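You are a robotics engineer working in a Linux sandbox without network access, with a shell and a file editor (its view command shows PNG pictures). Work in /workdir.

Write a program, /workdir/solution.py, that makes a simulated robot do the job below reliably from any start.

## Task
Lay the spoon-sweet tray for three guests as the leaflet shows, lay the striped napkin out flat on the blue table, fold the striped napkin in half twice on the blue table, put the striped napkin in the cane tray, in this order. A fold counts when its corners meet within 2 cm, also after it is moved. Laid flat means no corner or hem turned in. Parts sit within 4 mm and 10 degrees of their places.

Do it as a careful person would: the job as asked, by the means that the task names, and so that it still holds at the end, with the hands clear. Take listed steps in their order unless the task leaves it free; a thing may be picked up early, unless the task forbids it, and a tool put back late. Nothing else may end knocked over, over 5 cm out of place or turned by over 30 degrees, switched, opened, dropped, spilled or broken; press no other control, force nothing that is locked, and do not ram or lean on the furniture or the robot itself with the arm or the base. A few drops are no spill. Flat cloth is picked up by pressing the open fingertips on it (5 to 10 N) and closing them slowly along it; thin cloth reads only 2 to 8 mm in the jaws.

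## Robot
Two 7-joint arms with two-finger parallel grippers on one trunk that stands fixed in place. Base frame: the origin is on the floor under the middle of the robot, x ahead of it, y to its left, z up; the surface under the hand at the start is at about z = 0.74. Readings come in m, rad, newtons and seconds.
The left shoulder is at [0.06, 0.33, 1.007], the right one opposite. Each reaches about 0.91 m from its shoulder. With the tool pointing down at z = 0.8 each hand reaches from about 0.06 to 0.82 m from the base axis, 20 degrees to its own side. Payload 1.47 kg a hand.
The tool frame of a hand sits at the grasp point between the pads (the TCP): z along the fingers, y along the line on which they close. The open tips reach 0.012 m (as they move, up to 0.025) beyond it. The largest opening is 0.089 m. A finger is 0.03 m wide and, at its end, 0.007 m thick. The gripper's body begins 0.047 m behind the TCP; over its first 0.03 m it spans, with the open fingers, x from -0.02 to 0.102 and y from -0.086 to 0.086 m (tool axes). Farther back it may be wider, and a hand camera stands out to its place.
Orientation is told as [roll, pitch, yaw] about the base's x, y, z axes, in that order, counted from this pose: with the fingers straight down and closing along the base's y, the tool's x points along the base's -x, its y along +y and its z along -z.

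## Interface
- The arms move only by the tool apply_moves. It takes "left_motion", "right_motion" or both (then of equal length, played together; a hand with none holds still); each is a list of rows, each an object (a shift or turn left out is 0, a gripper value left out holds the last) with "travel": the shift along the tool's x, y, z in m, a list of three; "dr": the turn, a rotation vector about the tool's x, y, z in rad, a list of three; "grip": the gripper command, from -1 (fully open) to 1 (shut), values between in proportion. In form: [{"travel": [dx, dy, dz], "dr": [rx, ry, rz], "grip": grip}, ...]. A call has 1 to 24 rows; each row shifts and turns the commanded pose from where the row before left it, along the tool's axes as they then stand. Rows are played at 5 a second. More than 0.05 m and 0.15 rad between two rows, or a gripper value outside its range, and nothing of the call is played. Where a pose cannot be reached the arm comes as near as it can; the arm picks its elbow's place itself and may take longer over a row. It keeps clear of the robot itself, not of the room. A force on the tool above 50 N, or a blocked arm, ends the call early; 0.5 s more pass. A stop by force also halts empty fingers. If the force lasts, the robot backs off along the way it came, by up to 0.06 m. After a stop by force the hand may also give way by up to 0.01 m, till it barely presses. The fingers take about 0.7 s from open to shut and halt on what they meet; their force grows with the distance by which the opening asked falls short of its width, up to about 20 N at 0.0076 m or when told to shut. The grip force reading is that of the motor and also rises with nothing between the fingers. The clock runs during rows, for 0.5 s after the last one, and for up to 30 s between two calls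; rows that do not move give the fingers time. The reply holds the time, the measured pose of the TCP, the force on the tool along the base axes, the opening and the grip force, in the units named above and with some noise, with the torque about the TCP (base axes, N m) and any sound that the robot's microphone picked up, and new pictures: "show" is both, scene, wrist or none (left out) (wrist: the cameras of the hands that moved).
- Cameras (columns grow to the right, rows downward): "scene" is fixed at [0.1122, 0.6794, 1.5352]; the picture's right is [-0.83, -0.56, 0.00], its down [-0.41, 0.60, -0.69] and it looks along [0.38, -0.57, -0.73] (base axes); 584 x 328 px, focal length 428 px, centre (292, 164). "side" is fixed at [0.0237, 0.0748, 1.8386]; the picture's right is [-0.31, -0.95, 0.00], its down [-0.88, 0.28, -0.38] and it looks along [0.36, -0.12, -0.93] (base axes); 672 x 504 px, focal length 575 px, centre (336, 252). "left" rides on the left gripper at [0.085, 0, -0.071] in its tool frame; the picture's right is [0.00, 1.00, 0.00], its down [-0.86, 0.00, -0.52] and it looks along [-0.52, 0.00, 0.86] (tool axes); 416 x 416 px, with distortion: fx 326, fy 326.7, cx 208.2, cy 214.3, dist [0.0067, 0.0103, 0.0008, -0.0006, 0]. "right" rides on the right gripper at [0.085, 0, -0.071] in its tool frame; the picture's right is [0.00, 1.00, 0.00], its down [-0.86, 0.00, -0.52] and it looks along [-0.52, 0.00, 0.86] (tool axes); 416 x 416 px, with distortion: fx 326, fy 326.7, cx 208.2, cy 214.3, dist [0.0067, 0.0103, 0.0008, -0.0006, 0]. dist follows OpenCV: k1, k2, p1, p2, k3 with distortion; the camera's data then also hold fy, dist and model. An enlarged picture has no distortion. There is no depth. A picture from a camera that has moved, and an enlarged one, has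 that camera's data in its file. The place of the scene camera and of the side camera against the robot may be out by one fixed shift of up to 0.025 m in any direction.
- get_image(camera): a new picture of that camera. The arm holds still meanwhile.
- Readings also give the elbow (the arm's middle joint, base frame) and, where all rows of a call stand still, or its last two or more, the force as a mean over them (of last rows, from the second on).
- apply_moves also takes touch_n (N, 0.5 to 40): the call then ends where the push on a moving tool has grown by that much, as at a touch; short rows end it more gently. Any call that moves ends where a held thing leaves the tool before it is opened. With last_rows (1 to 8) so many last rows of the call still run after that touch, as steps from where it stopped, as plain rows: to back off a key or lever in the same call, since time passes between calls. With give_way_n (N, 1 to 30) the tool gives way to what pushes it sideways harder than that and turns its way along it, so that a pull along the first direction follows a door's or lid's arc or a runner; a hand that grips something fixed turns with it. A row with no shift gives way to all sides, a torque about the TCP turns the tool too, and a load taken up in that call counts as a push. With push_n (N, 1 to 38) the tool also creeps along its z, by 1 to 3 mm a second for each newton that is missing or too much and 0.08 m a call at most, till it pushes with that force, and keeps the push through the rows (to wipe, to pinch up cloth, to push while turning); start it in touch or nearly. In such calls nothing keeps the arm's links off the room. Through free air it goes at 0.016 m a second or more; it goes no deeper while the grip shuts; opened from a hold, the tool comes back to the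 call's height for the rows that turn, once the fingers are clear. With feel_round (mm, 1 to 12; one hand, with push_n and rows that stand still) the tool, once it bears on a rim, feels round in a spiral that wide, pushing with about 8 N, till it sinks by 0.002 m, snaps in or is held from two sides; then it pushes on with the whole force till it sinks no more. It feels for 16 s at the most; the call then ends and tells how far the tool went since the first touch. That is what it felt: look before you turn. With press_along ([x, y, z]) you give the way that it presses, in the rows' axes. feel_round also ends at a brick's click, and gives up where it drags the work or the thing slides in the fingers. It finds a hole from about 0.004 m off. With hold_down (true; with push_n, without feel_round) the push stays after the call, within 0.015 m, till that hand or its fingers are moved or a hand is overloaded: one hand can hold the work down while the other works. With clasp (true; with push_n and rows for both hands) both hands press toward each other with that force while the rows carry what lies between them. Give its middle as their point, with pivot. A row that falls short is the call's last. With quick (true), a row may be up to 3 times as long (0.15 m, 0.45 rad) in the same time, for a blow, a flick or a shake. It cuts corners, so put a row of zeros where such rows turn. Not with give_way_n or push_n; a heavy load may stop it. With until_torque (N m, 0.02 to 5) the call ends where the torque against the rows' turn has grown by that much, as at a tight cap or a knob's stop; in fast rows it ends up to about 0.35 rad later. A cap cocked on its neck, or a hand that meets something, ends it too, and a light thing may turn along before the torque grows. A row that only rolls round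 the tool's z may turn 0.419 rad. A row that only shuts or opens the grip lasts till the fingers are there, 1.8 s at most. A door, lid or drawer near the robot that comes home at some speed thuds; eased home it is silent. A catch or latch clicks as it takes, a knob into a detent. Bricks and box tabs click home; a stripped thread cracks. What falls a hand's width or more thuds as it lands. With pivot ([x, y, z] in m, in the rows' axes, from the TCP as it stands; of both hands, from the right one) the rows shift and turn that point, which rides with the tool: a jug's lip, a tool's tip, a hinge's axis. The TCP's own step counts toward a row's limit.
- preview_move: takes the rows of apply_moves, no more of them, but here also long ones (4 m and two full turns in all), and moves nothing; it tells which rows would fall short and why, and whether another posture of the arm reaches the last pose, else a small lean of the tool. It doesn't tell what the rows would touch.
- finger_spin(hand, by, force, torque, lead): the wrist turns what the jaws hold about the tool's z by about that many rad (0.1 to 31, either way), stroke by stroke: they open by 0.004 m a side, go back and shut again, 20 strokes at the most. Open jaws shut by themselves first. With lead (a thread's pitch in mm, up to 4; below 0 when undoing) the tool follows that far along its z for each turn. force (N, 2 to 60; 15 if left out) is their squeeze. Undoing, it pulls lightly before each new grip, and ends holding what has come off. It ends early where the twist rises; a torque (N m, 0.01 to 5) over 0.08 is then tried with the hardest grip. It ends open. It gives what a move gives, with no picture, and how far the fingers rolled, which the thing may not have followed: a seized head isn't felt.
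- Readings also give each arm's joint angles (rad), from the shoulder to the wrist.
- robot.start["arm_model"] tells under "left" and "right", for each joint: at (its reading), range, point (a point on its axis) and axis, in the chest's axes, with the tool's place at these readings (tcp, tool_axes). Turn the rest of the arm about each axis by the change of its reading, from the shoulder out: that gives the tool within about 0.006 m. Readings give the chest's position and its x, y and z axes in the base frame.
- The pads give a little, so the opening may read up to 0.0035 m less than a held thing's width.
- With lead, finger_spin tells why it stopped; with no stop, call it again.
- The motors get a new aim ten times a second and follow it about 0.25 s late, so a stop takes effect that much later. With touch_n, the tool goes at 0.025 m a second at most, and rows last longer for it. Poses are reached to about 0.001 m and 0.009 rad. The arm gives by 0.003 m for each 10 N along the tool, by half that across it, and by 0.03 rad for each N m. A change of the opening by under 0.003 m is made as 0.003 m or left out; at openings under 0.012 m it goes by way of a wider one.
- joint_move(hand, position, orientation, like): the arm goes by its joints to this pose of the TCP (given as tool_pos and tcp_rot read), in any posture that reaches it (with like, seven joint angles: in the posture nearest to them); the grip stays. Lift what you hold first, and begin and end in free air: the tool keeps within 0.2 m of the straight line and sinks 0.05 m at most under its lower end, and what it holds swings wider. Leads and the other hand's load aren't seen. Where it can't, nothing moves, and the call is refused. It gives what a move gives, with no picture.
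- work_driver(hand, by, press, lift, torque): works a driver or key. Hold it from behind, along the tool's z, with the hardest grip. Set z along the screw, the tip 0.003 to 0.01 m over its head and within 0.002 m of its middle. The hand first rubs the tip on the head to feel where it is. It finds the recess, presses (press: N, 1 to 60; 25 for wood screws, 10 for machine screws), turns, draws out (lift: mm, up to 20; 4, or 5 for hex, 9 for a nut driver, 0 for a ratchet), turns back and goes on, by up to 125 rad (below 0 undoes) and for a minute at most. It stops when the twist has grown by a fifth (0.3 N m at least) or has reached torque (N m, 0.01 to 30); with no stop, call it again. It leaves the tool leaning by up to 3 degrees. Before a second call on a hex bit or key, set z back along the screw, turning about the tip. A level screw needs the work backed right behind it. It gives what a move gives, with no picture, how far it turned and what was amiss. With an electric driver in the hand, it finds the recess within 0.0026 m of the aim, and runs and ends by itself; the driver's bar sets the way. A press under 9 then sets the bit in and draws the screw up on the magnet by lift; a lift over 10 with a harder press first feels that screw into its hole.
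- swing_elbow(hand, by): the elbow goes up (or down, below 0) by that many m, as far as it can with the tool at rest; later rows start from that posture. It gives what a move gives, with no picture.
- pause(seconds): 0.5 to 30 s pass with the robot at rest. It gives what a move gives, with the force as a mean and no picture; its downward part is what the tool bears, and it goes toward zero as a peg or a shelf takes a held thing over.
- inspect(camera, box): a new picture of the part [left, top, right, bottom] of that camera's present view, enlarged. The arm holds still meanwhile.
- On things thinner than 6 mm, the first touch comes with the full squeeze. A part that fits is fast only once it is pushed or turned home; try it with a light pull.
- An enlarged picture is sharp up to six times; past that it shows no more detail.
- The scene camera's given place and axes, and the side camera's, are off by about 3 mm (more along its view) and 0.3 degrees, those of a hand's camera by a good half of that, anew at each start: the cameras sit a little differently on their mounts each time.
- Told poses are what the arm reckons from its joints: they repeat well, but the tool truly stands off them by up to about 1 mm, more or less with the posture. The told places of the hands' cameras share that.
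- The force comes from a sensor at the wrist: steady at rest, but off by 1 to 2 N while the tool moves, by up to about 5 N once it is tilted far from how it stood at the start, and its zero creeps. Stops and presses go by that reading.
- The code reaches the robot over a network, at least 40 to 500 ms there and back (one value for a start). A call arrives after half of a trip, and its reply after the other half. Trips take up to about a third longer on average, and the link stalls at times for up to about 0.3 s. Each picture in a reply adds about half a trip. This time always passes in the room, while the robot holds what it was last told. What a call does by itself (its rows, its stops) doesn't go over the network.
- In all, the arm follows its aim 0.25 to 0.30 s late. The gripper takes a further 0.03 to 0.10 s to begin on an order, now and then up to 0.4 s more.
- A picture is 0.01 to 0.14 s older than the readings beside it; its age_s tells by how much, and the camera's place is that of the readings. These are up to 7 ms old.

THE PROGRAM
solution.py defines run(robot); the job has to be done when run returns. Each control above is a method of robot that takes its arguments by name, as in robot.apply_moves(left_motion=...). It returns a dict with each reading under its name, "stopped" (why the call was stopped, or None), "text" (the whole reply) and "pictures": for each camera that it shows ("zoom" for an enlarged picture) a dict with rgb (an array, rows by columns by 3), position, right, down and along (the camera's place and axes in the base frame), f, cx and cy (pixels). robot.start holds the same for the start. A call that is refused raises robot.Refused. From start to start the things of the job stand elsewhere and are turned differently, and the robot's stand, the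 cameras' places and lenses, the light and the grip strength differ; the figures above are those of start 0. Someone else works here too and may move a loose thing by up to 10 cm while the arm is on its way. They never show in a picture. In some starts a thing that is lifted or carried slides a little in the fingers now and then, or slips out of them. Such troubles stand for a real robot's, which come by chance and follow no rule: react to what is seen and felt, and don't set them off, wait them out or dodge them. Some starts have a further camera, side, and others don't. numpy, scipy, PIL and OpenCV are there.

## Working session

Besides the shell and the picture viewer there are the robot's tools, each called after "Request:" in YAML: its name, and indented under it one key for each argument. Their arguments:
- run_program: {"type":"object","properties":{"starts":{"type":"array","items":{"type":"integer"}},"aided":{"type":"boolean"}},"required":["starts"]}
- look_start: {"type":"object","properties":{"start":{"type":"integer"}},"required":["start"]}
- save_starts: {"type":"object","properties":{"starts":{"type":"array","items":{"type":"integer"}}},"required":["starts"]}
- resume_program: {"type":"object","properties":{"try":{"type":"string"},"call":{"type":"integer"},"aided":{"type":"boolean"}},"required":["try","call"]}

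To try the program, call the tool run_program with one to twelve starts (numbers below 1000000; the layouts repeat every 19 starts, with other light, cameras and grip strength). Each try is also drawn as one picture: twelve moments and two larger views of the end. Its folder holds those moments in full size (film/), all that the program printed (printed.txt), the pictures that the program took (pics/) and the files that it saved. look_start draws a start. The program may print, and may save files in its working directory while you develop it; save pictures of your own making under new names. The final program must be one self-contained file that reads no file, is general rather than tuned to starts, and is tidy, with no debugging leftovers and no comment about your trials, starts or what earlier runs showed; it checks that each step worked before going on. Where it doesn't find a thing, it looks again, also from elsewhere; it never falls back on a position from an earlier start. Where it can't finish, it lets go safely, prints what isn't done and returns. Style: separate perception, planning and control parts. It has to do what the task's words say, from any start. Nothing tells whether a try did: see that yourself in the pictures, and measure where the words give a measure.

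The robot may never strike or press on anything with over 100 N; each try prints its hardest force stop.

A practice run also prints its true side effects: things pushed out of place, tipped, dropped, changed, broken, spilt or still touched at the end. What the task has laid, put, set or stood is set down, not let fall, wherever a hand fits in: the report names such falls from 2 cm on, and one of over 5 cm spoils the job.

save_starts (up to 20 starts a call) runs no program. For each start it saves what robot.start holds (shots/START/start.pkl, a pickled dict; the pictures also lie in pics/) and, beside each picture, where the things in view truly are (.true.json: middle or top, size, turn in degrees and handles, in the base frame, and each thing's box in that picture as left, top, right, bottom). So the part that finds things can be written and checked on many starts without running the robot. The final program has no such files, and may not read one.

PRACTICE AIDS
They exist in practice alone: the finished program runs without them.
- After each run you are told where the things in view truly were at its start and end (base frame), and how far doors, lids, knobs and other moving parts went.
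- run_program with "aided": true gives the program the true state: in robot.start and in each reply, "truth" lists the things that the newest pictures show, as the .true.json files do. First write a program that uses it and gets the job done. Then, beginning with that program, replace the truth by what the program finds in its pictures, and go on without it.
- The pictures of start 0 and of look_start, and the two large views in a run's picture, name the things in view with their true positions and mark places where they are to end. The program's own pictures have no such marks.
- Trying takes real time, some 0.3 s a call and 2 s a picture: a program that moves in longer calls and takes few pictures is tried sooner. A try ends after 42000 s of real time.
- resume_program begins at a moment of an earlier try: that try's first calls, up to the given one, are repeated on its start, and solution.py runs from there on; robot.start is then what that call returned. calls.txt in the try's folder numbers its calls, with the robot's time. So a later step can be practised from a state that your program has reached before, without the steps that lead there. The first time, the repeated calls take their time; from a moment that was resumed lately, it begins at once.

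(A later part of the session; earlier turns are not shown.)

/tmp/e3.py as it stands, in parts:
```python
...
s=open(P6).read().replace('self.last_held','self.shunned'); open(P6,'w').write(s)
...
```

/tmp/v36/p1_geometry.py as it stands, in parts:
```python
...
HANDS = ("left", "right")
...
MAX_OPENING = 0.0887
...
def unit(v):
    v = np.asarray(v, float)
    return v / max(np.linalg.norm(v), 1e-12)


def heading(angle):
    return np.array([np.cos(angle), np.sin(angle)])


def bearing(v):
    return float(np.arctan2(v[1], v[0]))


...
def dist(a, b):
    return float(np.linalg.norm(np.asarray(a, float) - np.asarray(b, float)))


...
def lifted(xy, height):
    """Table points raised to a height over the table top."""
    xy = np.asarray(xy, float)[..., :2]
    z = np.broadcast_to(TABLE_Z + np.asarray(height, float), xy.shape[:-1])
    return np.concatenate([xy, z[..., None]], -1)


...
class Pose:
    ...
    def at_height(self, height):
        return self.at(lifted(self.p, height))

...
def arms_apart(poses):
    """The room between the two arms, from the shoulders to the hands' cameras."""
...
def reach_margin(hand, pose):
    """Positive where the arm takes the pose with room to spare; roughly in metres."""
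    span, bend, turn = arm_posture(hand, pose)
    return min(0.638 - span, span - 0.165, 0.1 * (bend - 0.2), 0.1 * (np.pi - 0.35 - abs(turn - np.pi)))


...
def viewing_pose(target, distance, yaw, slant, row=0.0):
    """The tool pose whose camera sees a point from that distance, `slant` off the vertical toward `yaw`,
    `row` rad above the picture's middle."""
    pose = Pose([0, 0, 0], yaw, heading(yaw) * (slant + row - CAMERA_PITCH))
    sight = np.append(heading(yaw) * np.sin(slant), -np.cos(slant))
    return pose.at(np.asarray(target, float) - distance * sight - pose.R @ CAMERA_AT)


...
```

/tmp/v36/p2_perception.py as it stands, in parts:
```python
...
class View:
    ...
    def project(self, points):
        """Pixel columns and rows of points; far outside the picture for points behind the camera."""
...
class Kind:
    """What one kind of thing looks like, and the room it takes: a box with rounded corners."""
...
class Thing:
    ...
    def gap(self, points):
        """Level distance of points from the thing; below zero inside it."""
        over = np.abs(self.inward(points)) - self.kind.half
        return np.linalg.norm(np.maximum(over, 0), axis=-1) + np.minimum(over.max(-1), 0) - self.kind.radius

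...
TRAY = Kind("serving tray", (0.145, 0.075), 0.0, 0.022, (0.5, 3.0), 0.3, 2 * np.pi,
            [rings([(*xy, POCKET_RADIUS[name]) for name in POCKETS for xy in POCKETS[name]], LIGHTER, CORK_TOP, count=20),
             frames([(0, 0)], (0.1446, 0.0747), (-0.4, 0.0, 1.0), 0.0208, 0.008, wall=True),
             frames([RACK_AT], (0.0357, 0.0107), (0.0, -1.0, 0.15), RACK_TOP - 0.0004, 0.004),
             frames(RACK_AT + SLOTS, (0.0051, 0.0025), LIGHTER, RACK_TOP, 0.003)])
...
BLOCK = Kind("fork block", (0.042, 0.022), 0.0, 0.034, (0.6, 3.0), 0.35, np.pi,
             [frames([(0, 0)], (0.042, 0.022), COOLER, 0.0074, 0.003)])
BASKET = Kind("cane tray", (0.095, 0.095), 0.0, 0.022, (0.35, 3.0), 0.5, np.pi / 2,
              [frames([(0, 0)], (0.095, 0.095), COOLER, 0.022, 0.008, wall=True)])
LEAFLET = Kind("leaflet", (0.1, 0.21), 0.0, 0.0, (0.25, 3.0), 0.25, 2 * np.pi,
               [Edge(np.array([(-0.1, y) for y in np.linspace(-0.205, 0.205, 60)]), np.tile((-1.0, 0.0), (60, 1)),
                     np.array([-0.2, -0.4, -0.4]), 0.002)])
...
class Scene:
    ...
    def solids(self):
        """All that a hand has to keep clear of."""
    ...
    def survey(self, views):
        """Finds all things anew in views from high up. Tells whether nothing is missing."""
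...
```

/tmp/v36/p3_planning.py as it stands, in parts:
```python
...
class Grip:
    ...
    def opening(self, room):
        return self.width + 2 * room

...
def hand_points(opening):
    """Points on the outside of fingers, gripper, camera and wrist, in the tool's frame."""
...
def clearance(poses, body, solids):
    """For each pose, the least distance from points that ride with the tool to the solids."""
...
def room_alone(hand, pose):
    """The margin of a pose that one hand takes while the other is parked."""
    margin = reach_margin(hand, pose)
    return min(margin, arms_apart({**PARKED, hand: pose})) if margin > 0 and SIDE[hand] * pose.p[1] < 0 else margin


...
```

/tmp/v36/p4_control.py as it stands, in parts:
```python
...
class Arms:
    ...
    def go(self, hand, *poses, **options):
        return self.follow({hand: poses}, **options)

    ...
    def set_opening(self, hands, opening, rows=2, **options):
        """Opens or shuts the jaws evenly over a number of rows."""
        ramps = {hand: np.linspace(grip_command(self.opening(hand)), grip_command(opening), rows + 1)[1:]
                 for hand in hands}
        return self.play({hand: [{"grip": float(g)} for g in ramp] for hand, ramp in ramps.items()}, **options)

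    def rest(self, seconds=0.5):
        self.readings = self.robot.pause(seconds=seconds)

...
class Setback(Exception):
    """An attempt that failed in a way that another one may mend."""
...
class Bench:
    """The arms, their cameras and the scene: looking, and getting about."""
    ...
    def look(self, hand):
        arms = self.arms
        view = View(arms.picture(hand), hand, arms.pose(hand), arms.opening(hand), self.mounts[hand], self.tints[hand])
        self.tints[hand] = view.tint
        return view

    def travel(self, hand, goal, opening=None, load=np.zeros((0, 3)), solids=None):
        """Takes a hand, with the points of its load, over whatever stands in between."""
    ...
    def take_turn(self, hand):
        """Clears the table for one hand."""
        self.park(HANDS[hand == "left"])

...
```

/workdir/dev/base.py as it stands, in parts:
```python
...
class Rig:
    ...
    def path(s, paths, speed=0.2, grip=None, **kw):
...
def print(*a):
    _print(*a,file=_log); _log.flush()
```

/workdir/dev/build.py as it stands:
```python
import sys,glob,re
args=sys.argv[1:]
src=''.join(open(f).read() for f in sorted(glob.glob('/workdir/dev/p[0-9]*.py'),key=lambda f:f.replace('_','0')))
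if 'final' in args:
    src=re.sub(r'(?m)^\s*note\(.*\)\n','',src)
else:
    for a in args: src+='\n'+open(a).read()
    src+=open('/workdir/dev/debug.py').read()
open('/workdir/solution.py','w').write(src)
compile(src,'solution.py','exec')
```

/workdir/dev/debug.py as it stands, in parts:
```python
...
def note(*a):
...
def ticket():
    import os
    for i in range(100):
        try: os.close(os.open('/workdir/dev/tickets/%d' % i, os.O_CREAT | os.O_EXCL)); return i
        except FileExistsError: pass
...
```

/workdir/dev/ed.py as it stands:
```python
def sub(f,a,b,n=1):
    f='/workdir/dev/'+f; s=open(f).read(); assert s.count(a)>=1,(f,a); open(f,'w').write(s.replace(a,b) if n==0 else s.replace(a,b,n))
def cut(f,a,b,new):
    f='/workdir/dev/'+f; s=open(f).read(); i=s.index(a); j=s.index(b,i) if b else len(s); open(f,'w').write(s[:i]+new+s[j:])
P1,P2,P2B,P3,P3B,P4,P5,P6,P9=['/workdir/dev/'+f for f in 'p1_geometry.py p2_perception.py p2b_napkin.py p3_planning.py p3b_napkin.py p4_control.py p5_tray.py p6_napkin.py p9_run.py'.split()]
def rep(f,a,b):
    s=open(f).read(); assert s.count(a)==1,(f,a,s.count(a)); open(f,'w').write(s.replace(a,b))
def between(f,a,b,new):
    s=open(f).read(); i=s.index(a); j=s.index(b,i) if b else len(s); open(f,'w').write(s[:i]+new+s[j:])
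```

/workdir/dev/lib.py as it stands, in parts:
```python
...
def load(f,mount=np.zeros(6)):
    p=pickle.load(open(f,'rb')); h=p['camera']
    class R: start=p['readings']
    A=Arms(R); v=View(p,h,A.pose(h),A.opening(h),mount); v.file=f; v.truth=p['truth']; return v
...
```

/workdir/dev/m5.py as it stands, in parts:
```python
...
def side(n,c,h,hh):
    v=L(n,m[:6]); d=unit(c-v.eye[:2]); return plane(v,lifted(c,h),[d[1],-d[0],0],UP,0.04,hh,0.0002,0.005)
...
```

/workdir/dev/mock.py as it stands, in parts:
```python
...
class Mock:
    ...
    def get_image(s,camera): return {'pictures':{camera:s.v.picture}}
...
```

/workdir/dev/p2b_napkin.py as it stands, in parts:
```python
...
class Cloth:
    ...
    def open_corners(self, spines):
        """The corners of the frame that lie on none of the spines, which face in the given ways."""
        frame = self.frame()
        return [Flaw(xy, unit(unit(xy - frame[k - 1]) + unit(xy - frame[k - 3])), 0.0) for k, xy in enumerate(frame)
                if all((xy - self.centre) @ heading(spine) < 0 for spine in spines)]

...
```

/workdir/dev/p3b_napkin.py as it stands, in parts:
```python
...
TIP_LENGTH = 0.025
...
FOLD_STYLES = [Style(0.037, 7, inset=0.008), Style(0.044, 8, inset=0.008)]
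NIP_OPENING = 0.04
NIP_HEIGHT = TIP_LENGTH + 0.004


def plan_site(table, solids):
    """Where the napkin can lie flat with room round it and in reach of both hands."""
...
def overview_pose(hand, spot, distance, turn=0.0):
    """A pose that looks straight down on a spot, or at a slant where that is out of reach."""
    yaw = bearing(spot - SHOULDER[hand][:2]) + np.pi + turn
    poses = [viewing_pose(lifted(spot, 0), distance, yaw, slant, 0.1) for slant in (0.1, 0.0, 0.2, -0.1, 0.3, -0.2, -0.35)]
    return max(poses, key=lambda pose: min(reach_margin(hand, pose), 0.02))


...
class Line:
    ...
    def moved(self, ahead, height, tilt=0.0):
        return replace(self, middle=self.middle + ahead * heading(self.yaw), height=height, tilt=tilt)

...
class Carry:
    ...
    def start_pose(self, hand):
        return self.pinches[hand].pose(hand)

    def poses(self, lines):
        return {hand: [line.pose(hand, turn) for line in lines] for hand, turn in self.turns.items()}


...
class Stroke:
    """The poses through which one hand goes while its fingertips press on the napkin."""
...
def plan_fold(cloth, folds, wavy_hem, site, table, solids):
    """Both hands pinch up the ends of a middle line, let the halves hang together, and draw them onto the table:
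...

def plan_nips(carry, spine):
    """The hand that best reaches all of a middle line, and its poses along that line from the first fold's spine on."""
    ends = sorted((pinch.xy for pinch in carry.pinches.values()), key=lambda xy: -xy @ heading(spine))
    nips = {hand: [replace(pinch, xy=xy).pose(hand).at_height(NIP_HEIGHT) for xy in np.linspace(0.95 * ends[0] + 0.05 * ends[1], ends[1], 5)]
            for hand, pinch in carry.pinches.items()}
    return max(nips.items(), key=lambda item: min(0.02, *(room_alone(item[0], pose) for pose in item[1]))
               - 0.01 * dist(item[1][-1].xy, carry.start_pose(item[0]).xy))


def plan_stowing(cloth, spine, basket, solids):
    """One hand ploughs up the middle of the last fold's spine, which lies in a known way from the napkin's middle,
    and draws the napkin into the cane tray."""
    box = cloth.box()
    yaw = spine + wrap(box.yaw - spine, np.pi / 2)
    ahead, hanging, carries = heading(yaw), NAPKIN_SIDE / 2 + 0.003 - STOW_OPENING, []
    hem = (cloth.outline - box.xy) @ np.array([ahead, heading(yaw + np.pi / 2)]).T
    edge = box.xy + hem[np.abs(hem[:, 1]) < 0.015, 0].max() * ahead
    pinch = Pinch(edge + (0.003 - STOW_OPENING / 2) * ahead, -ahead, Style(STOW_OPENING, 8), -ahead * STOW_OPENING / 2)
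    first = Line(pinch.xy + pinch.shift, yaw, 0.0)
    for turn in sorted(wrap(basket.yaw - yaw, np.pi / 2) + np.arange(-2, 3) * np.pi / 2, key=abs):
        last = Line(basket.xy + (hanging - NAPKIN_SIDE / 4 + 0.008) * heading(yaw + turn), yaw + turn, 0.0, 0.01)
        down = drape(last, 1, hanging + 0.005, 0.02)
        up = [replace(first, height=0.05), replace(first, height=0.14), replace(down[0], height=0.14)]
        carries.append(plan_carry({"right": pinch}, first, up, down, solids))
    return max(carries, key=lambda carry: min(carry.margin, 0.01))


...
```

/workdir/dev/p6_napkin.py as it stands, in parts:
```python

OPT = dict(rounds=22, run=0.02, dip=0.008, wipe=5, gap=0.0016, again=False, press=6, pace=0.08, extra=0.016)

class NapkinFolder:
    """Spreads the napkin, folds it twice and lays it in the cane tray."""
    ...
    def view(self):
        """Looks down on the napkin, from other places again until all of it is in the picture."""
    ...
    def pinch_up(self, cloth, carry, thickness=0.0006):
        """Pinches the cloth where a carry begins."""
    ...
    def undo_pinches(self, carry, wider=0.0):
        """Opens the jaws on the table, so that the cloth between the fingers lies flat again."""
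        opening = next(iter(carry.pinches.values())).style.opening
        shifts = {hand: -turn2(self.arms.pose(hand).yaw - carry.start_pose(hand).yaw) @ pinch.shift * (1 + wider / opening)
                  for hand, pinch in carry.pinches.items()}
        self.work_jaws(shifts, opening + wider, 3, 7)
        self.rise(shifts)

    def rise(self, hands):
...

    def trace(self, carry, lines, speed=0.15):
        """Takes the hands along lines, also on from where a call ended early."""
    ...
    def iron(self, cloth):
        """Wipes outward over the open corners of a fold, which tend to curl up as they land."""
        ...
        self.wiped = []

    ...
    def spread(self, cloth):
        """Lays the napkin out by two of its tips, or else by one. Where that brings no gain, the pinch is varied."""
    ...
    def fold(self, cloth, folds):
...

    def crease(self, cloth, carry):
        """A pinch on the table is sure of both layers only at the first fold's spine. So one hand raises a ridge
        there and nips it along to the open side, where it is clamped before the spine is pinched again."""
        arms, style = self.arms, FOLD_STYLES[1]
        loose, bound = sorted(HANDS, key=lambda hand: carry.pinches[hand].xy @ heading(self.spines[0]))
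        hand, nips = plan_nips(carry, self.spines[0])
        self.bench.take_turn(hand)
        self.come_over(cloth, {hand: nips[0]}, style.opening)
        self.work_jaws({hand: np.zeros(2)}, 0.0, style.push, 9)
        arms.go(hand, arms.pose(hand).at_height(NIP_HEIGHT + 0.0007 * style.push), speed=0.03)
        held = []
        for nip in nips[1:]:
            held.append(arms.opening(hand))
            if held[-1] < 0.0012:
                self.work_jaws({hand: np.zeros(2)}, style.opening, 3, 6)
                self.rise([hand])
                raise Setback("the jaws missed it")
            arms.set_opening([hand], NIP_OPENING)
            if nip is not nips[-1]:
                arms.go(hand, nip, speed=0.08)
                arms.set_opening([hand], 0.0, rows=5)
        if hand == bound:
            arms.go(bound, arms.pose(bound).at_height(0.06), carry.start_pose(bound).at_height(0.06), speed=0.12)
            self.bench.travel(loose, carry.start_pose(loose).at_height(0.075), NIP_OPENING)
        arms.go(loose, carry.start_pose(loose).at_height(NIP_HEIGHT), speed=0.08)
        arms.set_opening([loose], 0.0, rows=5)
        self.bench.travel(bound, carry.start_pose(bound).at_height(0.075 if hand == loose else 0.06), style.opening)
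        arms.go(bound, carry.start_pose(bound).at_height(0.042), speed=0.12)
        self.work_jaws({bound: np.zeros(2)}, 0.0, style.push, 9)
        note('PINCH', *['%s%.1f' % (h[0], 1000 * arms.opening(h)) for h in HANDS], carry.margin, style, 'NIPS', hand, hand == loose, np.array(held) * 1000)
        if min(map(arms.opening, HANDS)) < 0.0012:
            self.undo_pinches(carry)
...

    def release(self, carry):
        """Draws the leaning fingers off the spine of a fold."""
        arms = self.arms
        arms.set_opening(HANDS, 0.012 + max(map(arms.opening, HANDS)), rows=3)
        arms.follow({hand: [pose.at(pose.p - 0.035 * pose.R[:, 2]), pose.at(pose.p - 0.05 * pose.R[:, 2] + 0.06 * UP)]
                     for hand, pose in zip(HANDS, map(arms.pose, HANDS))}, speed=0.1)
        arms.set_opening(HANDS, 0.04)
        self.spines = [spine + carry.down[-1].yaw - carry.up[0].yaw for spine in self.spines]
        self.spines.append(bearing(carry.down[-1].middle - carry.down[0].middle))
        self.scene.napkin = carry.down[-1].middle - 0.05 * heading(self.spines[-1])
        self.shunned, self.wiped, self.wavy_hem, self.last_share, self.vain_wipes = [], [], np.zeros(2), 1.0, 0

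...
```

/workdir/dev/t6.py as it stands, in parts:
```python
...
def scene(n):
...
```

```bash
cd /workdir/dev; cat > xl.py <<'E'

def plan_peek(corner, solids):
    best = None
    for swing, hand in itertools.product((0.0, 0.35, -0.35, 0.7, -0.7), HANDS[::-1]):
        yaw = bearing(-corner.outward) + swing
        pose = viewing_pose(lifted(corner.xy, 0), 0.24, yaw, 1.32, -0.35)
        sight = corner.xy - np.outer(np.linspace(0.02, 0.23, 12), heading(yaw))
        margin = min(room_alone(hand, pose), room_alone(hand, pose.moved(up=0.1)), clearance([pose], hand_points(MAX_OPENING), solids)[0] - 0.005,
                     *(np.maximum(s.gap(sight) - 0.02, np.linspace(0.02, 0.23, 12) * 0.25 - 0.008 - s.lift - s.kind.height).min() for s in solids))
        if best is None or min(margin, 0.005) > min(best.margin, 0.005): best = Stroke(hand, [pose], margin)
    return best
def peek(self, cloth):
    for corner in cloth.open_corners(self.spines):
        st = plan_peek(corner, self.scene.solids()); note('PEEK', st.hand, st.margin, corner.xy, corner.outward)
        if st.margin < 0: continue
        self.bench.take_turn(st.hand); self.bench.travel(st.hand, st.poses[0].moved(up=0.06), MAX_OPENING); self.arms.go(st.hand, st.poses[0], speed=0.1)
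        v = self.bench.look(st.hand); u, w = v.project(lifted(corner.xy, 0.005))
        self.arms.robot.inspect(camera=st.hand, box=[int(u - 60), int(w - 30), int(u + 60), int(w + 30)]); note('SNAP peek', self.arms.robot.n, len(self.spines), corner.xy, corner.outward)
        self.rise([st.hand])
def restore(robot, name):
    import os, pickle
    B = Bench(robot); B.arms.rest(); f = '/workdir/dev/state_%s.pk' % name
    if os.path.exists(f):
        st = pickle.load(open(f, 'rb')); B.scene.napkin = st.pop('napkin')
        for k, v in st.items():
            kind = {'table': None, 'tray': TRAY, 'block': BLOCK, 'basket': BASKET, 'leaflet': LEAFLET}[k]
            setattr(B.scene, k, Thing(kind or Kind('table', v[2], 0, 0), v[0], v[1]))
    else:
        B.survey(); pickle.dump(dict({k: (t.xy, t.yaw, t.kind.half) for k in ('table', 'tray', 'block', 'basket', 'leaflet') for t in [getattr(B.scene, k)]}, napkin=B.scene.napkin), open(f, 'wb'))
    return B
def corners(robot): return np.array([t for t in robot.truth if t['name'] == 'striped napkin'][0]['own_corners'])
def _truth(self, tag):
    r = self.arms.robot; A = self.arms
    tips = np.array([A.pose(h).p + TIP_LENGTH * A.pose(h).R[:, 2] for h in HANDS])
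    r.get_image(camera='right')
    t = [t for t in r.truth or [] if t['name'] == 'striped napkin']
    note('STAGE', tag, r.n, str(dict(tips=np.round(tips, 4).tolist(), C=t[0]['own_corners'] if t else None, w=[A.opening(h) for h in HANDS])))
def _fold(self, cloth, folds):
    carry = plan_fold(cloth, folds, self.wavy_hem, self.site, self.scene.table, self.scene.solids())
    if not carry or carry.margin < -0.008:
        note('NOFOLD', carry and carry.margin); self.spread(cloth); raise Setback("it lies out of reach")
    note('FOLD', carry.up[0], carry.down[-1], carry.margin, 'WAVY', round(float(np.sign(carry.down[-1].tilt) * self.wavy_hem @ heading(carry.up[0].yaw)), 2))
    self.spines = self.spines[:folds]
    (self.crease if folds else self.pinch_up)(cloth, carry)
    _truth(self, 'C')
    self.trace(carry, carry.up, 0.12)
    _truth(self, 'H')
    self.trace(carry, carry.down, 0.12)
    _truth(self, 'std')
    self.release(carry)
NapkinFolder.fold = _fold
E
cat > xr.py <<'E'
def run(robot):
    V = ticket(); robot.tag = 'cloth'
    B = restore(robot, '221'); F = NapkinFolder(B); S = B.scene; A = B.arms
    F.site = plan_site(S.table, [s for s in S.solids() if s is not S.basket]); note('TRAY DONE')
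    cloth = F.view(); F.spines = [bearing(cloth.centre - corners(robot)[:, :2].mean(0))]
    peek(F, cloth)
    F.fold(cloth, 1); cloth = F.view(); note('SPINES', F.spines)
    peek(F, cloth); F.iron(cloth); cloth = F.view(); peek(F, cloth)
    B.travel('right', overview_pose('right', S.napkin, 0.46)); note('END', robot.n, S.napkin, F.spines)
E
rm -f tickets/*; python3 build.py xl.py xr.py
```

```text
(no output)
```

Request:
resume_program:
  try: "036_start221"
  call: 163
  aided: true

```text
start 221: the program crashed; ended at 511 s after 39 calls; force stops 0; side effects: none; picture: runs/055_start221/film.png
truly, at the start (base frame, m): serving tray middle [0.576, 0.188, 0.761], turned -91.0 degrees; guest glass middle [0.485, 0.5, 0.778], turned 63.0 degrees; sweet dish middle [0.655, 0.618, 0.756], turned 164.0 degrees; sweet fork middle [0.331, 0.151, 0.8], turned -97.0 degrees; guest glass middle [0.347, 0.513, 0.778], turned -124.0 degrees; sweet dish middle [0.445, 0.378, 0.756], turned -93.0 degrees; sweet fork middle [0.328, 0.127, 0.8], turned -97.0 degrees; guest glass middle [0.449, 0.246, 0.778], turned 61.0 degrees; sweet dish middle [0.355, 0.366, 0.756], turned 163.0 degrees; sweet fork middle [0.33, 0.103, 0.8], turned -97.0 degrees; fig sweet jar middle [0.441, 0.144, 0.774], turned -108.0 degrees; striped napkin middle [0.508, -0.041, 0.756], its own corners [[0.399, 0.0, 0.741], [0.44, -0.036, 0.741], [0.592, -0.049, 0.741], [0.527, 0.047, 0.769]], 33% lying open; blue table top [0.655, 0.1, 0.74], turned 90.0 degrees; cane tray top [0.416, -0.315, 0.745], turned 100.0 degrees; fork block middle [0.331, 0.127, 0.757], turned -97.0 degrees; cane tray middle [0.416, -0.315, 0.751], turned -80.0 degrees
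truly, at the end (base frame, m): serving tray middle [0.576, 0.188, 0.761], turned -91.0 degrees; guest glass middle [0.485, 0.5, 0.778], turned 63.0 degrees; sweet dish middle [0.655, 0.618, 0.756], turned 164.0 degrees; sweet fork middle [0.331, 0.151, 0.8], turned -97.0 degrees; guest glass middle [0.347, 0.513, 0.778], turned -124.0 degrees; sweet dish middle [0.445, 0.378, 0.756], turned -93.0 degrees; sweet fork middle [0.328, 0.127, 0.8], turned -97.0 degrees; guest glass middle [0.449, 0.246, 0.778], turned 61.0 degrees; sweet dish middle [0.355, 0.366, 0.756], turned 163.0 degrees; sweet fork middle [0.33, 0.103, 0.8], turned -97.0 degrees; fig sweet jar middle [0.441, 0.144, 0.774], turned -108.0 degrees; striped napkin middle [0.457, -0.129, 0.743], its own corners [[0.348, -0.22, 0.741], [0.588, -0.157, 0.746], [0.598, -0.152, 0.742], [0.337, -0.207, 0.741]], 47% lying open; blue table top [0.655, 0.1, 0.74], turned 90.0 degrees; cane tray top [0.43, -0.493, 0.745], turned 100.0 degrees; fork block middle [0.331, 0.127, 0.757], turned -97.0 degrees; cane tray middle [0.43, -0.493, 0.751], turned -80.0 degrees
Traceback (most recent call last):
  File "solution.py", line 2253, in run
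    _SPY.append(Spy(robot)); return _run(_SPY[0])
                                    ~~~~^^^^^^^^^
  File "solution.py", line 2190, in run
    F.fold(cloth, 1); cloth = F.view(); note('SPINES', F.spines)
    ~~~~~~^^^^^^^^^^
  File "solution.py", line 2175, in _fold
    (self.crease if folds else self.pinch_up)(cloth, carry)
    ~~~~~~~~~~~~~~~~~~~~~~~~~~~~~~~~~~~~~~~~~^^^^^^^^^^^^^^
  File "solution.py", line 2073, in crease
    raise Setback("the jaws missed it")
<run_path>.Setback: the jaws missed it
```

```bash
cd /workdir/dev; cut -c1-200 ../runs/055_start221/log.txt | grep -v "pic right look<view" | tail -42; wc -l ../solution.py; cat raw.py
```

```text
FOLD Line(0.457 -0.110 y0.13 s0.122 h0.141) Line(0.506 -0.102 y0.13 s0.119 h0.008) 0.0157 WAVY 0.0
  #14 t407/537 travel<come_over<crease R P(0.4486 -0.0569 h0.1304 y1.70 l-0.01,0.06) F[0.2,-0.7,0.1] w0.0442 g0
  #15 pic right look<come_over<crease [[0.332,-0.2,0.744],[0.599,-0.157,0.744],[0.6,-0.157,0.742],[0.333,-0.194,0.741]] 0.51
  #16 t409/538 come_over<crease<_fold R P(0.4516 -0.0572 h0.0421 y1.70 l-0.01,0.06) F[0.2,-0.5,0.2] w0.0442 g0
  #17 t411/542 touch_down<work_jaws<crease R P(0.4508 -0.0566 h0.0261 y1.70 l-0.01,0.06) F[0.2,-0.5,0.8] w0.0442 g0 touch
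  #18 t420/576 work_jaws<crease<_fold R P(0.4527 -0.0560 h0.0267 y1.70 l-0.00,0.05) F[0.4,-1.0,7.2] w0.0026 g28
  #19 t421/582 crease<_fold R P(0.4502 -0.0572 h0.0303 y1.70 l-0.00,0.05) F[0.0,-0.5,0.1] w0.0026 g28
  #20 t422/587 set_opening<crease<_fold R P(0.4513 -0.0571 h0.0300 y1.70 l-0.01,0.06) F[-0.1,-0.6,0.1] w0.0403 g0
  #21 t424/589 crease<_fold R P(0.4533 -0.0856 h0.0293 y1.70 l-0.00,0.05) F[-0.2,-0.6,0.1] w0.0403 g0
  #22 t431/621 set_opening<crease<_fold R P(0.4543 -0.0856 h0.0293 y1.70 l-0.01,0.05) F[-0.1,-0.7,0.0] w0.0035 g5
  #23 t433/625 set_opening<crease<_fold R P(0.4543 -0.0856 h0.0292 y1.70 l-0.01,0.05) F[0.0,-0.7,-0.1] w0.0397 g0
  #24 t434/627 crease<_fold R P(0.4575 -0.1144 h0.0299 y1.70 l-0.01,0.06) F[0.0,-0.7,0.2] w0.0397 g0
  #25 t446/660 set_opening<crease<_fold R P(0.4574 -0.1145 h0.0297 y1.70 l-0.00,0.06) F[0.4,-0.5,0.3] w0.0029 g22
  #26 t447/663 set_opening<crease<_fold R P(0.4574 -0.1145 h0.0297 y1.70 l-0.00,0.06) F[0.2,-0.7,0.2] w0.0400 g0
  #27 t448/665 crease<_fold R P(0.4615 -0.1431 h0.0285 y1.70 l-0.01,0.06) F[0.1,-0.6,0.3] w0.0400 g0
  #28 t460/700 set_opening<crease<_fold R P(0.4618 -0.1426 h0.0289 y1.70 l-0.01,0.06) F[0.0,-1.0,3.0] w0.0029 g28
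  #29 t461/706 set_opening<crease<_fold R P(0.4614 -0.1425 h0.0281 y1.70 l-0.01,0.06) F[0.1,-0.5,0.3] w0.0397 g0
  #30 t462/709 crease<_fold R P(0.4655 -0.1722 h0.0293 y1.70 l-0.01,0.06) F[0.2,-0.4,0.0] w0.0397 g0
  #31 t479/755 set_opening<crease<_fold R P(0.4656 -0.1723 h0.0298 y1.70 l-0.01,0.06) F[0.4,-0.4,1.1] w0.0029 g18
  #32 t484/785 travel<crease<_fold L P(0.4493 -0.0480 h0.0743 y4.84 l0.01,-0.06) F[-0.1,0.5,0.5] w0.0442 g0
  #33 t485/791 crease<_fold L P(0.4495 -0.0475 h0.0423 y4.84 l0.01,-0.06) F[-0.1,0.4,0.6] w0.0442 g0
  #34 t487/802 touch_down<work_jaws<crease L P(0.4495 -0.0474 h0.0247 y4.84 l0.00,-0.06) F[-0.6,0.5,1.2] w0.0442 g0 touch
  #35 t501/882 work_jaws<crease<_fold L P(0.4494 -0.0484 h0.0252 y4.84 l0.01,-0.06) F[-1.9,0.4,8.4] w0.0000 g3
PINCH l0.0 r2.9 0.0157 Style(opening=0.044, push=8, cover=1.0, inset=0.008, turn=0.0) NIPS right True [2.6 3.5 2.9 2.9]
  #36 t502/888 touch_down<work_jaws<undo_pinches L P(0.4492 -0.0479 h0.0252 y4.84 l0.00,-0.05) F[-0.5,1.1,2.3] w0.0000 g3 touch
  #37 t503/895 touch_down<work_jaws<undo_pinches R P(0.4656 -0.1721 h0.0297 y1.70 l-0.01,0.06) F[0.0,-1.0,1.6] w0.0029 g19 touch
  #38 t510/921 work_jaws<undo_pinches<crease L P(0.4487 -0.0480 h0.0244 y4.84 l0.01,-0.05) F[-0.7,0.7,1.4] w0.0448 g0 R P(0.4654 -0.1722 h0.0267 y1.70 l-0.01,0.06) F[0.1,-0.8,0.6] w0.0435 g0
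  #39 t511/923 rise<undo_pinches<crease L P(0.4494 -0.0478 h0.0947 y4.84 l0.01,-0.05) F[-0.3,0.3,0.6] w0.0445 g0 R P(0.4650 -0.1726 h0.0975 y1.70 l-0.01,0.06) F[0.0,-0.4,0.4] w0.0435 g0
Traceback (most recent call last):
  File "solution.py", line 2253, in run
    _SPY.append(Spy(robot)); return _run(_SPY[0])
                                    ~~~~^^^^^^^^^
  File "solution.py", line 2190, in run
    F.fold(cloth, 1); cloth = F.view(); note('SPINES', F.spines)
    ~~~~~~^^^^^^^^^^
  File "solution.py", line 2175, in _fold
    (self.crease if folds else self.pinch_up)(cloth, carry)
    ~~~~~~~~~~~~~~~~~~~~~~~~~~~~~~~~~~~~~~~~~^^^^^^^^^^^^^^
  File "solution.py", line 2073, in crease
    raise Setback("the jaws missed it")
<run_path>.Setback: the jaws missed it

2265 ../solution.py
# raw.py cols size 'run*:nameregex' ... : raw SNAP pictures
import sys,re,glob,pickle,cv2,numpy as np
cols,size=int(sys.argv[1]),int(sys.argv[2]); T=[]
for a in sys.argv[3:]:
    pat,names=a.split(':')
    for d in sorted(glob.glob(f'/workdir/runs/{pat}')):
        L=[('',n) for n in names.split(',')] if names[0].isdigit() else [l.split()[1:3] for l in open(d+'/log.txt') if l.startswith('SNAP') and re.fullmatch(names,l.split()[1])]
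        for nm,n in L:
            o=cv2.resize(pickle.load(open(f'{d}/c{int(n):03d}.pkl','rb'))['rgb'],(size,size),interpolation=cv2.INTER_AREA); cv2.putText(o,d.split('/')[-1][:12]+' '+nm+' #'+n,(3,13),0,0.42,(255,255,0),1); T.append(o)
while len(T)%cols: T.append(T[0]*0)
cv2.imwrite('/workdir/v/a.png',np.vstack([np.hstack(T[i:i+cols]) for i in range(0,len(T),cols)])[...,::-1])
```

```bash
cd /workdir/dev; cut -c1-170 ../runs/055_start221/log.txt | head -22; cat > t48.py <<'E'
import sys,re,glob,ast,numpy as np
for d in sorted(glob.glob('/workdir/runs/054*')):
    C0=None; f=None
    for l in open(d+'/log.txt'):
        m=re.match(r'  #\d+ pic right look<view.*?(\[\[.*\]\])',l)
        if m:
            C=np.array(ast.literal_eval(m[1]))
            if f is not None and 'NIPS' in pl:
                a=np.array([-np.sin(f[2]),np.cos(f[2])]); a*=np.sign((C0[:,:2].mean(0)-f[:2])@a)
                print(d[-3:],pl.split()[1:3],pl.split('NIPS')[1].strip(),'toward open side',np.round(1000*(C-C0)[:,:2]@a))
            f=None; C0=C
        if l.startswith('FOLD'): f=np.array(list(map(float,re.search(r'Line\((\S+) (\S+) y(\S+) s(\S+) ',l).groups()))); pl=''
        if l.startswith('PINCH'): pl=l
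E
python3 t48.py | head -24
python3 - <<'E'
import pickle,cv2,numpy as np,glob
T=[]
for l in open('/workdir/runs/055_start221/log.txt'):
    if l.startswith('SNAP peek'):
        n=int(l.split()[2])
        for k in (n-1,n):
            im=pickle.load(open('/workdir/runs/055_start221/c%03d.pkl'%k,'rb'))['rgb']; print(im.shape); T.append(cv2.resize(im,(int(im.shape[1]*300/im.shape[0]),300)))
if T: cv2.imwrite('/workdir/v/a.png',np.hstack(T)[...,::-1])
E
```

```text
  #1 t388/521 rest<restore L P(0.2504 0.6206 h0.3630 y4.10 l-0.00,0.00) F[-0.5,0.3,0.6] w0.0400 g0 R P(0.4503 -0.1125 h0.3622 y3.65 l0.30,0.16) F[0.1,0.1,1.2] w0.0883 g0
TRAY DONE
  #2 t390/524 travel<view R P(0.4488 -0.1157 h0.3621 y3.65 l0.30,0.16) F[0.1,0.1,1.1] w0.0883 g0
  #3 pic right look<view [[0.332,-0.2,0.744],[0.599,-0.157,0.744],[0.6,-0.157,0.742],[0.333,-0.194,0.741]] 0.51
SNAP view 3 share 0.53 box [141 278] d 5 T 0.51 [270, 2, 270, 7, 271, 269] z [4 4 2 1]
PEEK right 0.0132 [ 0.3305 -0.1992] [-0.6013 -0.799 ]
  #4 t396/528 travel<peek R P(0.3382 -0.3244 h0.0892 y1.63 l-0.02,0.43) F[0.1,-1.4,1.9] w0.0883 g0
  #5 t397/528 peek R P(0.3377 -0.3253 h0.0302 y1.62 l-0.02,0.42) F[-0.1,-1.6,2.0] w0.0883 g0
  #6 pic right look<peek [[0.332,-0.2,0.744],[0.599,-0.157,0.744],[0.6,-0.157,0.742],[0.333,-0.194,0.741]] 0.51
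  #7 pic right peek [[0.332,-0.2,0.744],[0.599,-0.157,0.744],[0.6,-0.157,0.742],[0.333,-0.194,0.741]] 0.51
SNAP peek 7 1 [ 0.3305 -0.1992] [-0.6013 -0.799 ]
  #8 t398/530 rise<peek R P(0.3371 -0.3246 h0.1005 y1.62 l-0.02,0.42) F[0.1,-1.2,1.8] w0.0883 g0
PEEK right 0.0355 [ 0.6017 -0.1576] [ 0.7988 -0.6016]
  #9 t401/532 travel<peek R P(0.6699 -0.2636 h0.0888 y2.15 l-0.24,0.36) F[-0.2,-2.0,1.4] w0.0883 g0
  #10 t402/533 peek R P(0.6713 -0.2620 h0.0315 y2.14 l-0.23,0.36) F[0.0,-1.8,1.6] w0.0883 g0
  #11 pic right look<peek [[0.332,-0.2,0.744],[0.599,-0.157,0.744],[0.6,-0.157,0.742],[0.333,-0.194,0.741]] 0.51
  #12 pic right peek [[0.332,-0.2,0.744],[0.599,-0.157,0.744],[0.6,-0.157,0.742],[0.333,-0.194,0.741]] 0.51
SNAP peek 12 1 [ 0.6017 -0.1576] [ 0.7988 -0.6016]
  #13 t404/535 rise<peek R P(0.6712 -0.2630 h0.1002 y2.14 l-0.23,0.36) F[-0.1,-1.7,1.1] w0.0883 g0
FOLD Line(0.457 -0.110 y0.13 s0.122 h0.141) Line(0.506 -0.102 y0.13 s0.119 h0.008) 0.0157 WAVY 0.0
  #14 t407/537 travel<come_over<crease R P(0.4486 -0.0569 h0.1304 y1.70 l-0.01,0.06) F[0.2,-0.7,0.1] w0.0442 g0
  #15 pic right look<come_over<crease [[0.332,-0.2,0.744],[0.599,-0.157,0.744],[0.6,-0.157,0.742],[0.333,-0.194,0.741]] 0.51
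251 ['l2.3', 'r0.0'] left True [2.7 2.7 2.3 2.3] toward open side [26. 20. 25. 20.]
251 ['l2.7', 'r0.0'] left True [2.3 2.7 2.7 2.7] toward open side [67. 60. 94. 91.]
251 ['l0.0', 'r2.7'] right True [2.1 2.7 3.2 2.7] toward open side [79. 72. 89. 87.]
251 ['l0.0', 'r2.3'] right True [4.4 2.3 2.3 2.7] toward open side [101. 100.  48.  46.]
252 ['l2.6', 'r2.9'] left False [2.9 2.9 3.2 3.2] toward open side [18. 14. 24. 21.]
252 ['l2.6', 'r0.0'] left True [2.6 2.9 2.9 2.9] toward open side [ 40.  84. 100.  40.]
253 ['l2.6', 'r0.0'] left True [2.9 2.9 2.9 2.6] toward open side [88. 87. 42. 49.]
254 ['l2.7', 'r0.0'] left True [1.6 2.3 2.3 2.7] toward open side [70. 68. 57. 57.]
254 ['l2.7', 'r0.0'] left True [2.3 2.3 3.1 2.7] toward open side [34. 31. 36. 36.]
254 ['l3.1', 'r0.0'] left True [2.3 3.1 2.7 3.1] toward open side [54. 54. 42. 43.]
255 ['l2.3', 'r0.0'] left True [4.3 5.6 2.9 2.3] toward open side [38. 38. 48. 45.]
255 ['l0.0', 'r2.3'] right True [3.6 2.3 2.9 2.9] toward open side [112.  31.  35. 109.]
255 ['l2.9', 'r0.0'] left True [4.  2.9 2.9 3.2] toward open side [23. 38. 38. 22.]
256 ['l2.7', 'r0.0'] left True [2.7 2.4 2.7 2.7] toward open side [72. 70. 67. 73.]
256 ['l2.7', 'r0.0'] left True [6.1 3.1 2.7 2.4] toward open side [72. 70. 73. 71.]
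256 ['l0.0', 'r2.7'] right True [2.4 2.7 2.7 2.7] toward open side [69. 62. 91. 89.]
257 ['l2.5', 'r0.0'] left True [3.2 4.7 2.9 2.5] toward open side [ 98. 103.  71.  65.]
257 ['l4.7', 'r0.0'] left True [3.6 4.7 2.9 3.6] toward open side [90. 44. 43. 75.]
258 ['l0.0', 'r2.4'] left False [2.9 2.9 3.1 4.3] toward open side [-29. -23.   5.   3.]
258 ['l2.4', 'r2.9'] left False [4.8 2.9 3.1 2.9] toward open side [58. 53. 58. 53.]
259 ['l2.9', 'r0.0'] left True [2.4 3.6 3.6 3.1] toward open side [53. 54. 46. 49.]
259 ['l6.7', 'r0.0'] left True [4.8 3.6 3.1 3.6] toward open side [54. 53. 64. 64.]
259 ['l0.0', 'r0.0'] left False [2.4 2.9 3.1 2.9] toward open side [ 7. 14. 38. 37.]
259 ['l0.0', 'r2.4'] left False [2.4 6.  3.1 3.1] toward open side [-35. -35.  10.   7.]
(416, 416, 3)
(416, 416, 3)
(416, 416, 3)
(416, 416, 3)
```

View /workdir/v/a.png

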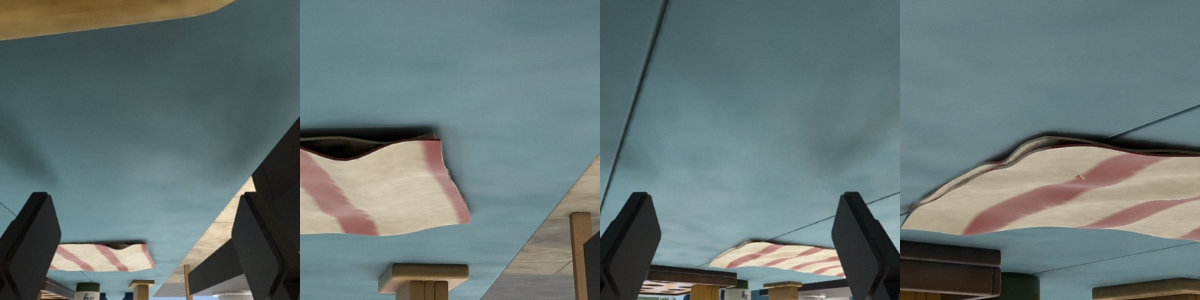

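```bash
cd /workdir/dev
cat > e1.py <<'E'
from ed import *
between(P6,"    def crease(self, cloth, carry):","    def release(self, carry):",'''    def crease(self, cloth, carry):
        """A pinch on the table is sure of both layers only at the first fold's spine. So one hand lifts a ridge
        there, and the other one nips it along to the open side."""
        arms, style = self.arms, FOLD_STYLES[1]
        loose, bound = sorted(HANDS, key=lambda hand: carry.pinches[hand].xy @ heading(self.spines[0]))
        prop, nips = plan_nips(carry, bound, loose, self.scene.solids())
        self.bench.take_turn(bound)
        self.pinch_up(cloth, replace(carry, pinches={bound: carry.pinches[bound]}), 0.0012)
        arms.go(bound, prop, speed=0.05)
        self.bench.travel(loose, nips[-1].at_height(0.09), NIP_OPENING)
        arms.go(loose, nips[-1].at_height(0.055))
        held = []
        for nip in nips:
            arms.set_opening([loose], NIP_OPENING)
            arms.go(loose, nip.at_height(arms.pose(loose).height), nip, speed=0.08)
            arms.set_opening([loose], 0.0, rows=4)
            held.append(arms.opening(loose))
        note('PINCH', *['%s%.1f' % (h[0], 1000 * arms.opening(h)) for h in HANDS], carry.margin, style, 'NIPS', loose, np.array(held) * 1000)
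        if min(map(arms.opening, HANDS)) < 0.0012:
            arms.go(bound, carry.start_pose(bound).moved(up=0.006), speed=0.05)
            self.undo_pinches(carry)
            raise Setback("the jaws missed it")

''')
between(P3B,"def plan_nips(carry, spine):","def plan_stowing",'''def plan_nips(carry, bound, loose, solids):
    """The pose in which one hand props up its end of a middle line, and the other hand's poses along that line
    from as near by as leaning apart allows."""
    start, end = carry.pinches[bound], carry.pinches[loose]
    way, spans, plans = unit(end.xy - start.xy), np.linspace(OPT['near'], dist(start.xy, end.xy), OPT['nips']), []
    leans = 0.12 + (spans[-1] - spans) / 0.145
    for share in (0.75, 0.5, 0.25):
        prop = replace(start, lean=share * leans[0] * way).pose(bound).moved(up=OPT['prop'])
        backs = np.maximum(leans - share * leans[0], 0.06)
        nips = [replace(end, xy=start.xy + span * way, lean=-back * way).pose(loose).moved(up=0.003 + 0.015 * back)
                for span, back in zip(spans, backs)]
        margin = min(reach_margin(bound, prop), reach_margin(loose, nips[0]), arms_apart({bound: prop, loose: nips[0]}),
                     clearance([prop, *nips], hand_points(NIP_OPENING), solids).min())
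        plans.append((min(margin, 0.008), prop, nips))
    note('NIPPLAN', [plan[0] for plan in plans])
    return max(plans, key=lambda plan: plan[0])[1:]


''')
rep(P3B,"NIP_HEIGHT = TIP_LENGTH + 0.004\n","")
rep(P3B,"NIP_OPENING = 0.04\n","NIP_OPENING = 0.044\n")
rep(P6,"extra=0.016","extra=0.016, near=0.068, nips=3, prop=0.022")
E
python3 e1.py
cat > xr.py <<'E'
def run(robot):
    V = ticket(); robot.tag = 'cloth'
    B = restore(robot, '221'); F = NapkinFolder(B); S = B.scene; A = B.arms
    F.site = plan_site(S.table, [s for s in S.solids() if s is not S.basket]); note('TRAY DONE')
    cloth = F.view(); F.spines = [bearing(cloth.centre - corners(robot)[:, :2].mean(0))]
    try: F.fold(cloth, 1)
    except Setback as s: return note('SETBACK', s)
    cloth = F.view(); note('SPINES', F.spines)
    F.iron(cloth); cloth = F.view(); note('END', robot.n, S.napkin, F.spines)
E
rm -f tickets/*; python3 build.py xl.py xr.py
```

```text
(no output)
```

Request:
resume_program:
  try: "036_start221"
  call: 163
  aided: true

```text
start 221: the program ran to its end; ended at 510 s after 42 calls; force stops 0; side effects: none; picture: runs/056_start221/film.png
truly, at the start (base frame, m): serving tray middle [0.576, 0.188, 0.761], turned -91.0 degrees; guest glass middle [0.485, 0.5, 0.778], turned 63.0 degrees; sweet dish middle [0.655, 0.618, 0.756], turned 164.0 degrees; sweet fork middle [0.331, 0.151, 0.8], turned -97.0 degrees; guest glass middle [0.347, 0.513, 0.778], turned -124.0 degrees; sweet dish middle [0.445, 0.378, 0.756], turned -93.0 degrees; sweet fork middle [0.328, 0.127, 0.8], turned -97.0 degrees; guest glass middle [0.449, 0.246, 0.778], turned 61.0 degrees; sweet dish middle [0.355, 0.366, 0.756], turned 163.0 degrees; sweet fork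 middle [0.33, 0.103, 0.8], turned -97.0 degrees; fig sweet jar middle [0.441, 0.144, 0.774], turned -108.0 degrees; striped napkin middle [0.508, -0.041, 0.756], its own corners [[0.399, 0.0, 0.741], [0.44, -0.036, 0.741], [0.592, -0.049, 0.741], [0.527, 0.047, 0.769]], 33% lying open; blue table top [0.655, 0.1, 0.74], turned 90.0 degrees; cane tray top [0.416, -0.315, 0.745], turned 100.0 degrees; fork block middle [0.331, 0.127, 0.757], turned -97.0 degrees; cane tray middle [0.416, -0.315, 0.751], turned -80.0 degrees
truly, at the end (base frame, m): serving tray middle [0.576, 0.188, 0.761], turned -91.0 degrees; guest glass middle [0.485, 0.5, 0.778], turned 63.0 degrees; sweet dish middle [0.655, 0.618, 0.756], turned 164.0 degrees; sweet fork middle [0.331, 0.151, 0.8], turned -97.0 degrees; guest glass middle [0.347, 0.513, 0.778], turned -124.0 degrees; sweet dish middle [0.445, 0.378, 0.756], turned -93.0 degrees; sweet fork middle [0.328, 0.127, 0.8], turned -97.0 degrees; guest glass middle [0.449, 0.246, 0.778], turned 61.0 degrees; sweet dish middle [0.355, 0.366, 0.756], turned 163.0 degrees; sweet fork middle [0.33, 0.103, 0.8], turned -97.0 degrees; fig sweet jar middle [0.441, 0.144, 0.774], turned -108.0 degrees; striped napkin middle [0.46, -0.114, 0.744], its own corners [[0.413, -0.197, 0.745], [0.431, -0.192, 0.741], [0.415, -0.189, 0.741], [0.408, -0.191, 0.741]], 26% lying open; blue table top [0.655, 0.1, 0.74], turned 90.0 degrees; cane tray top [0.43, -0.493, 0.745], turned 100.0 degrees; fork block middle [0.331, 0.127, 0.757], turned -97.0 degrees
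```

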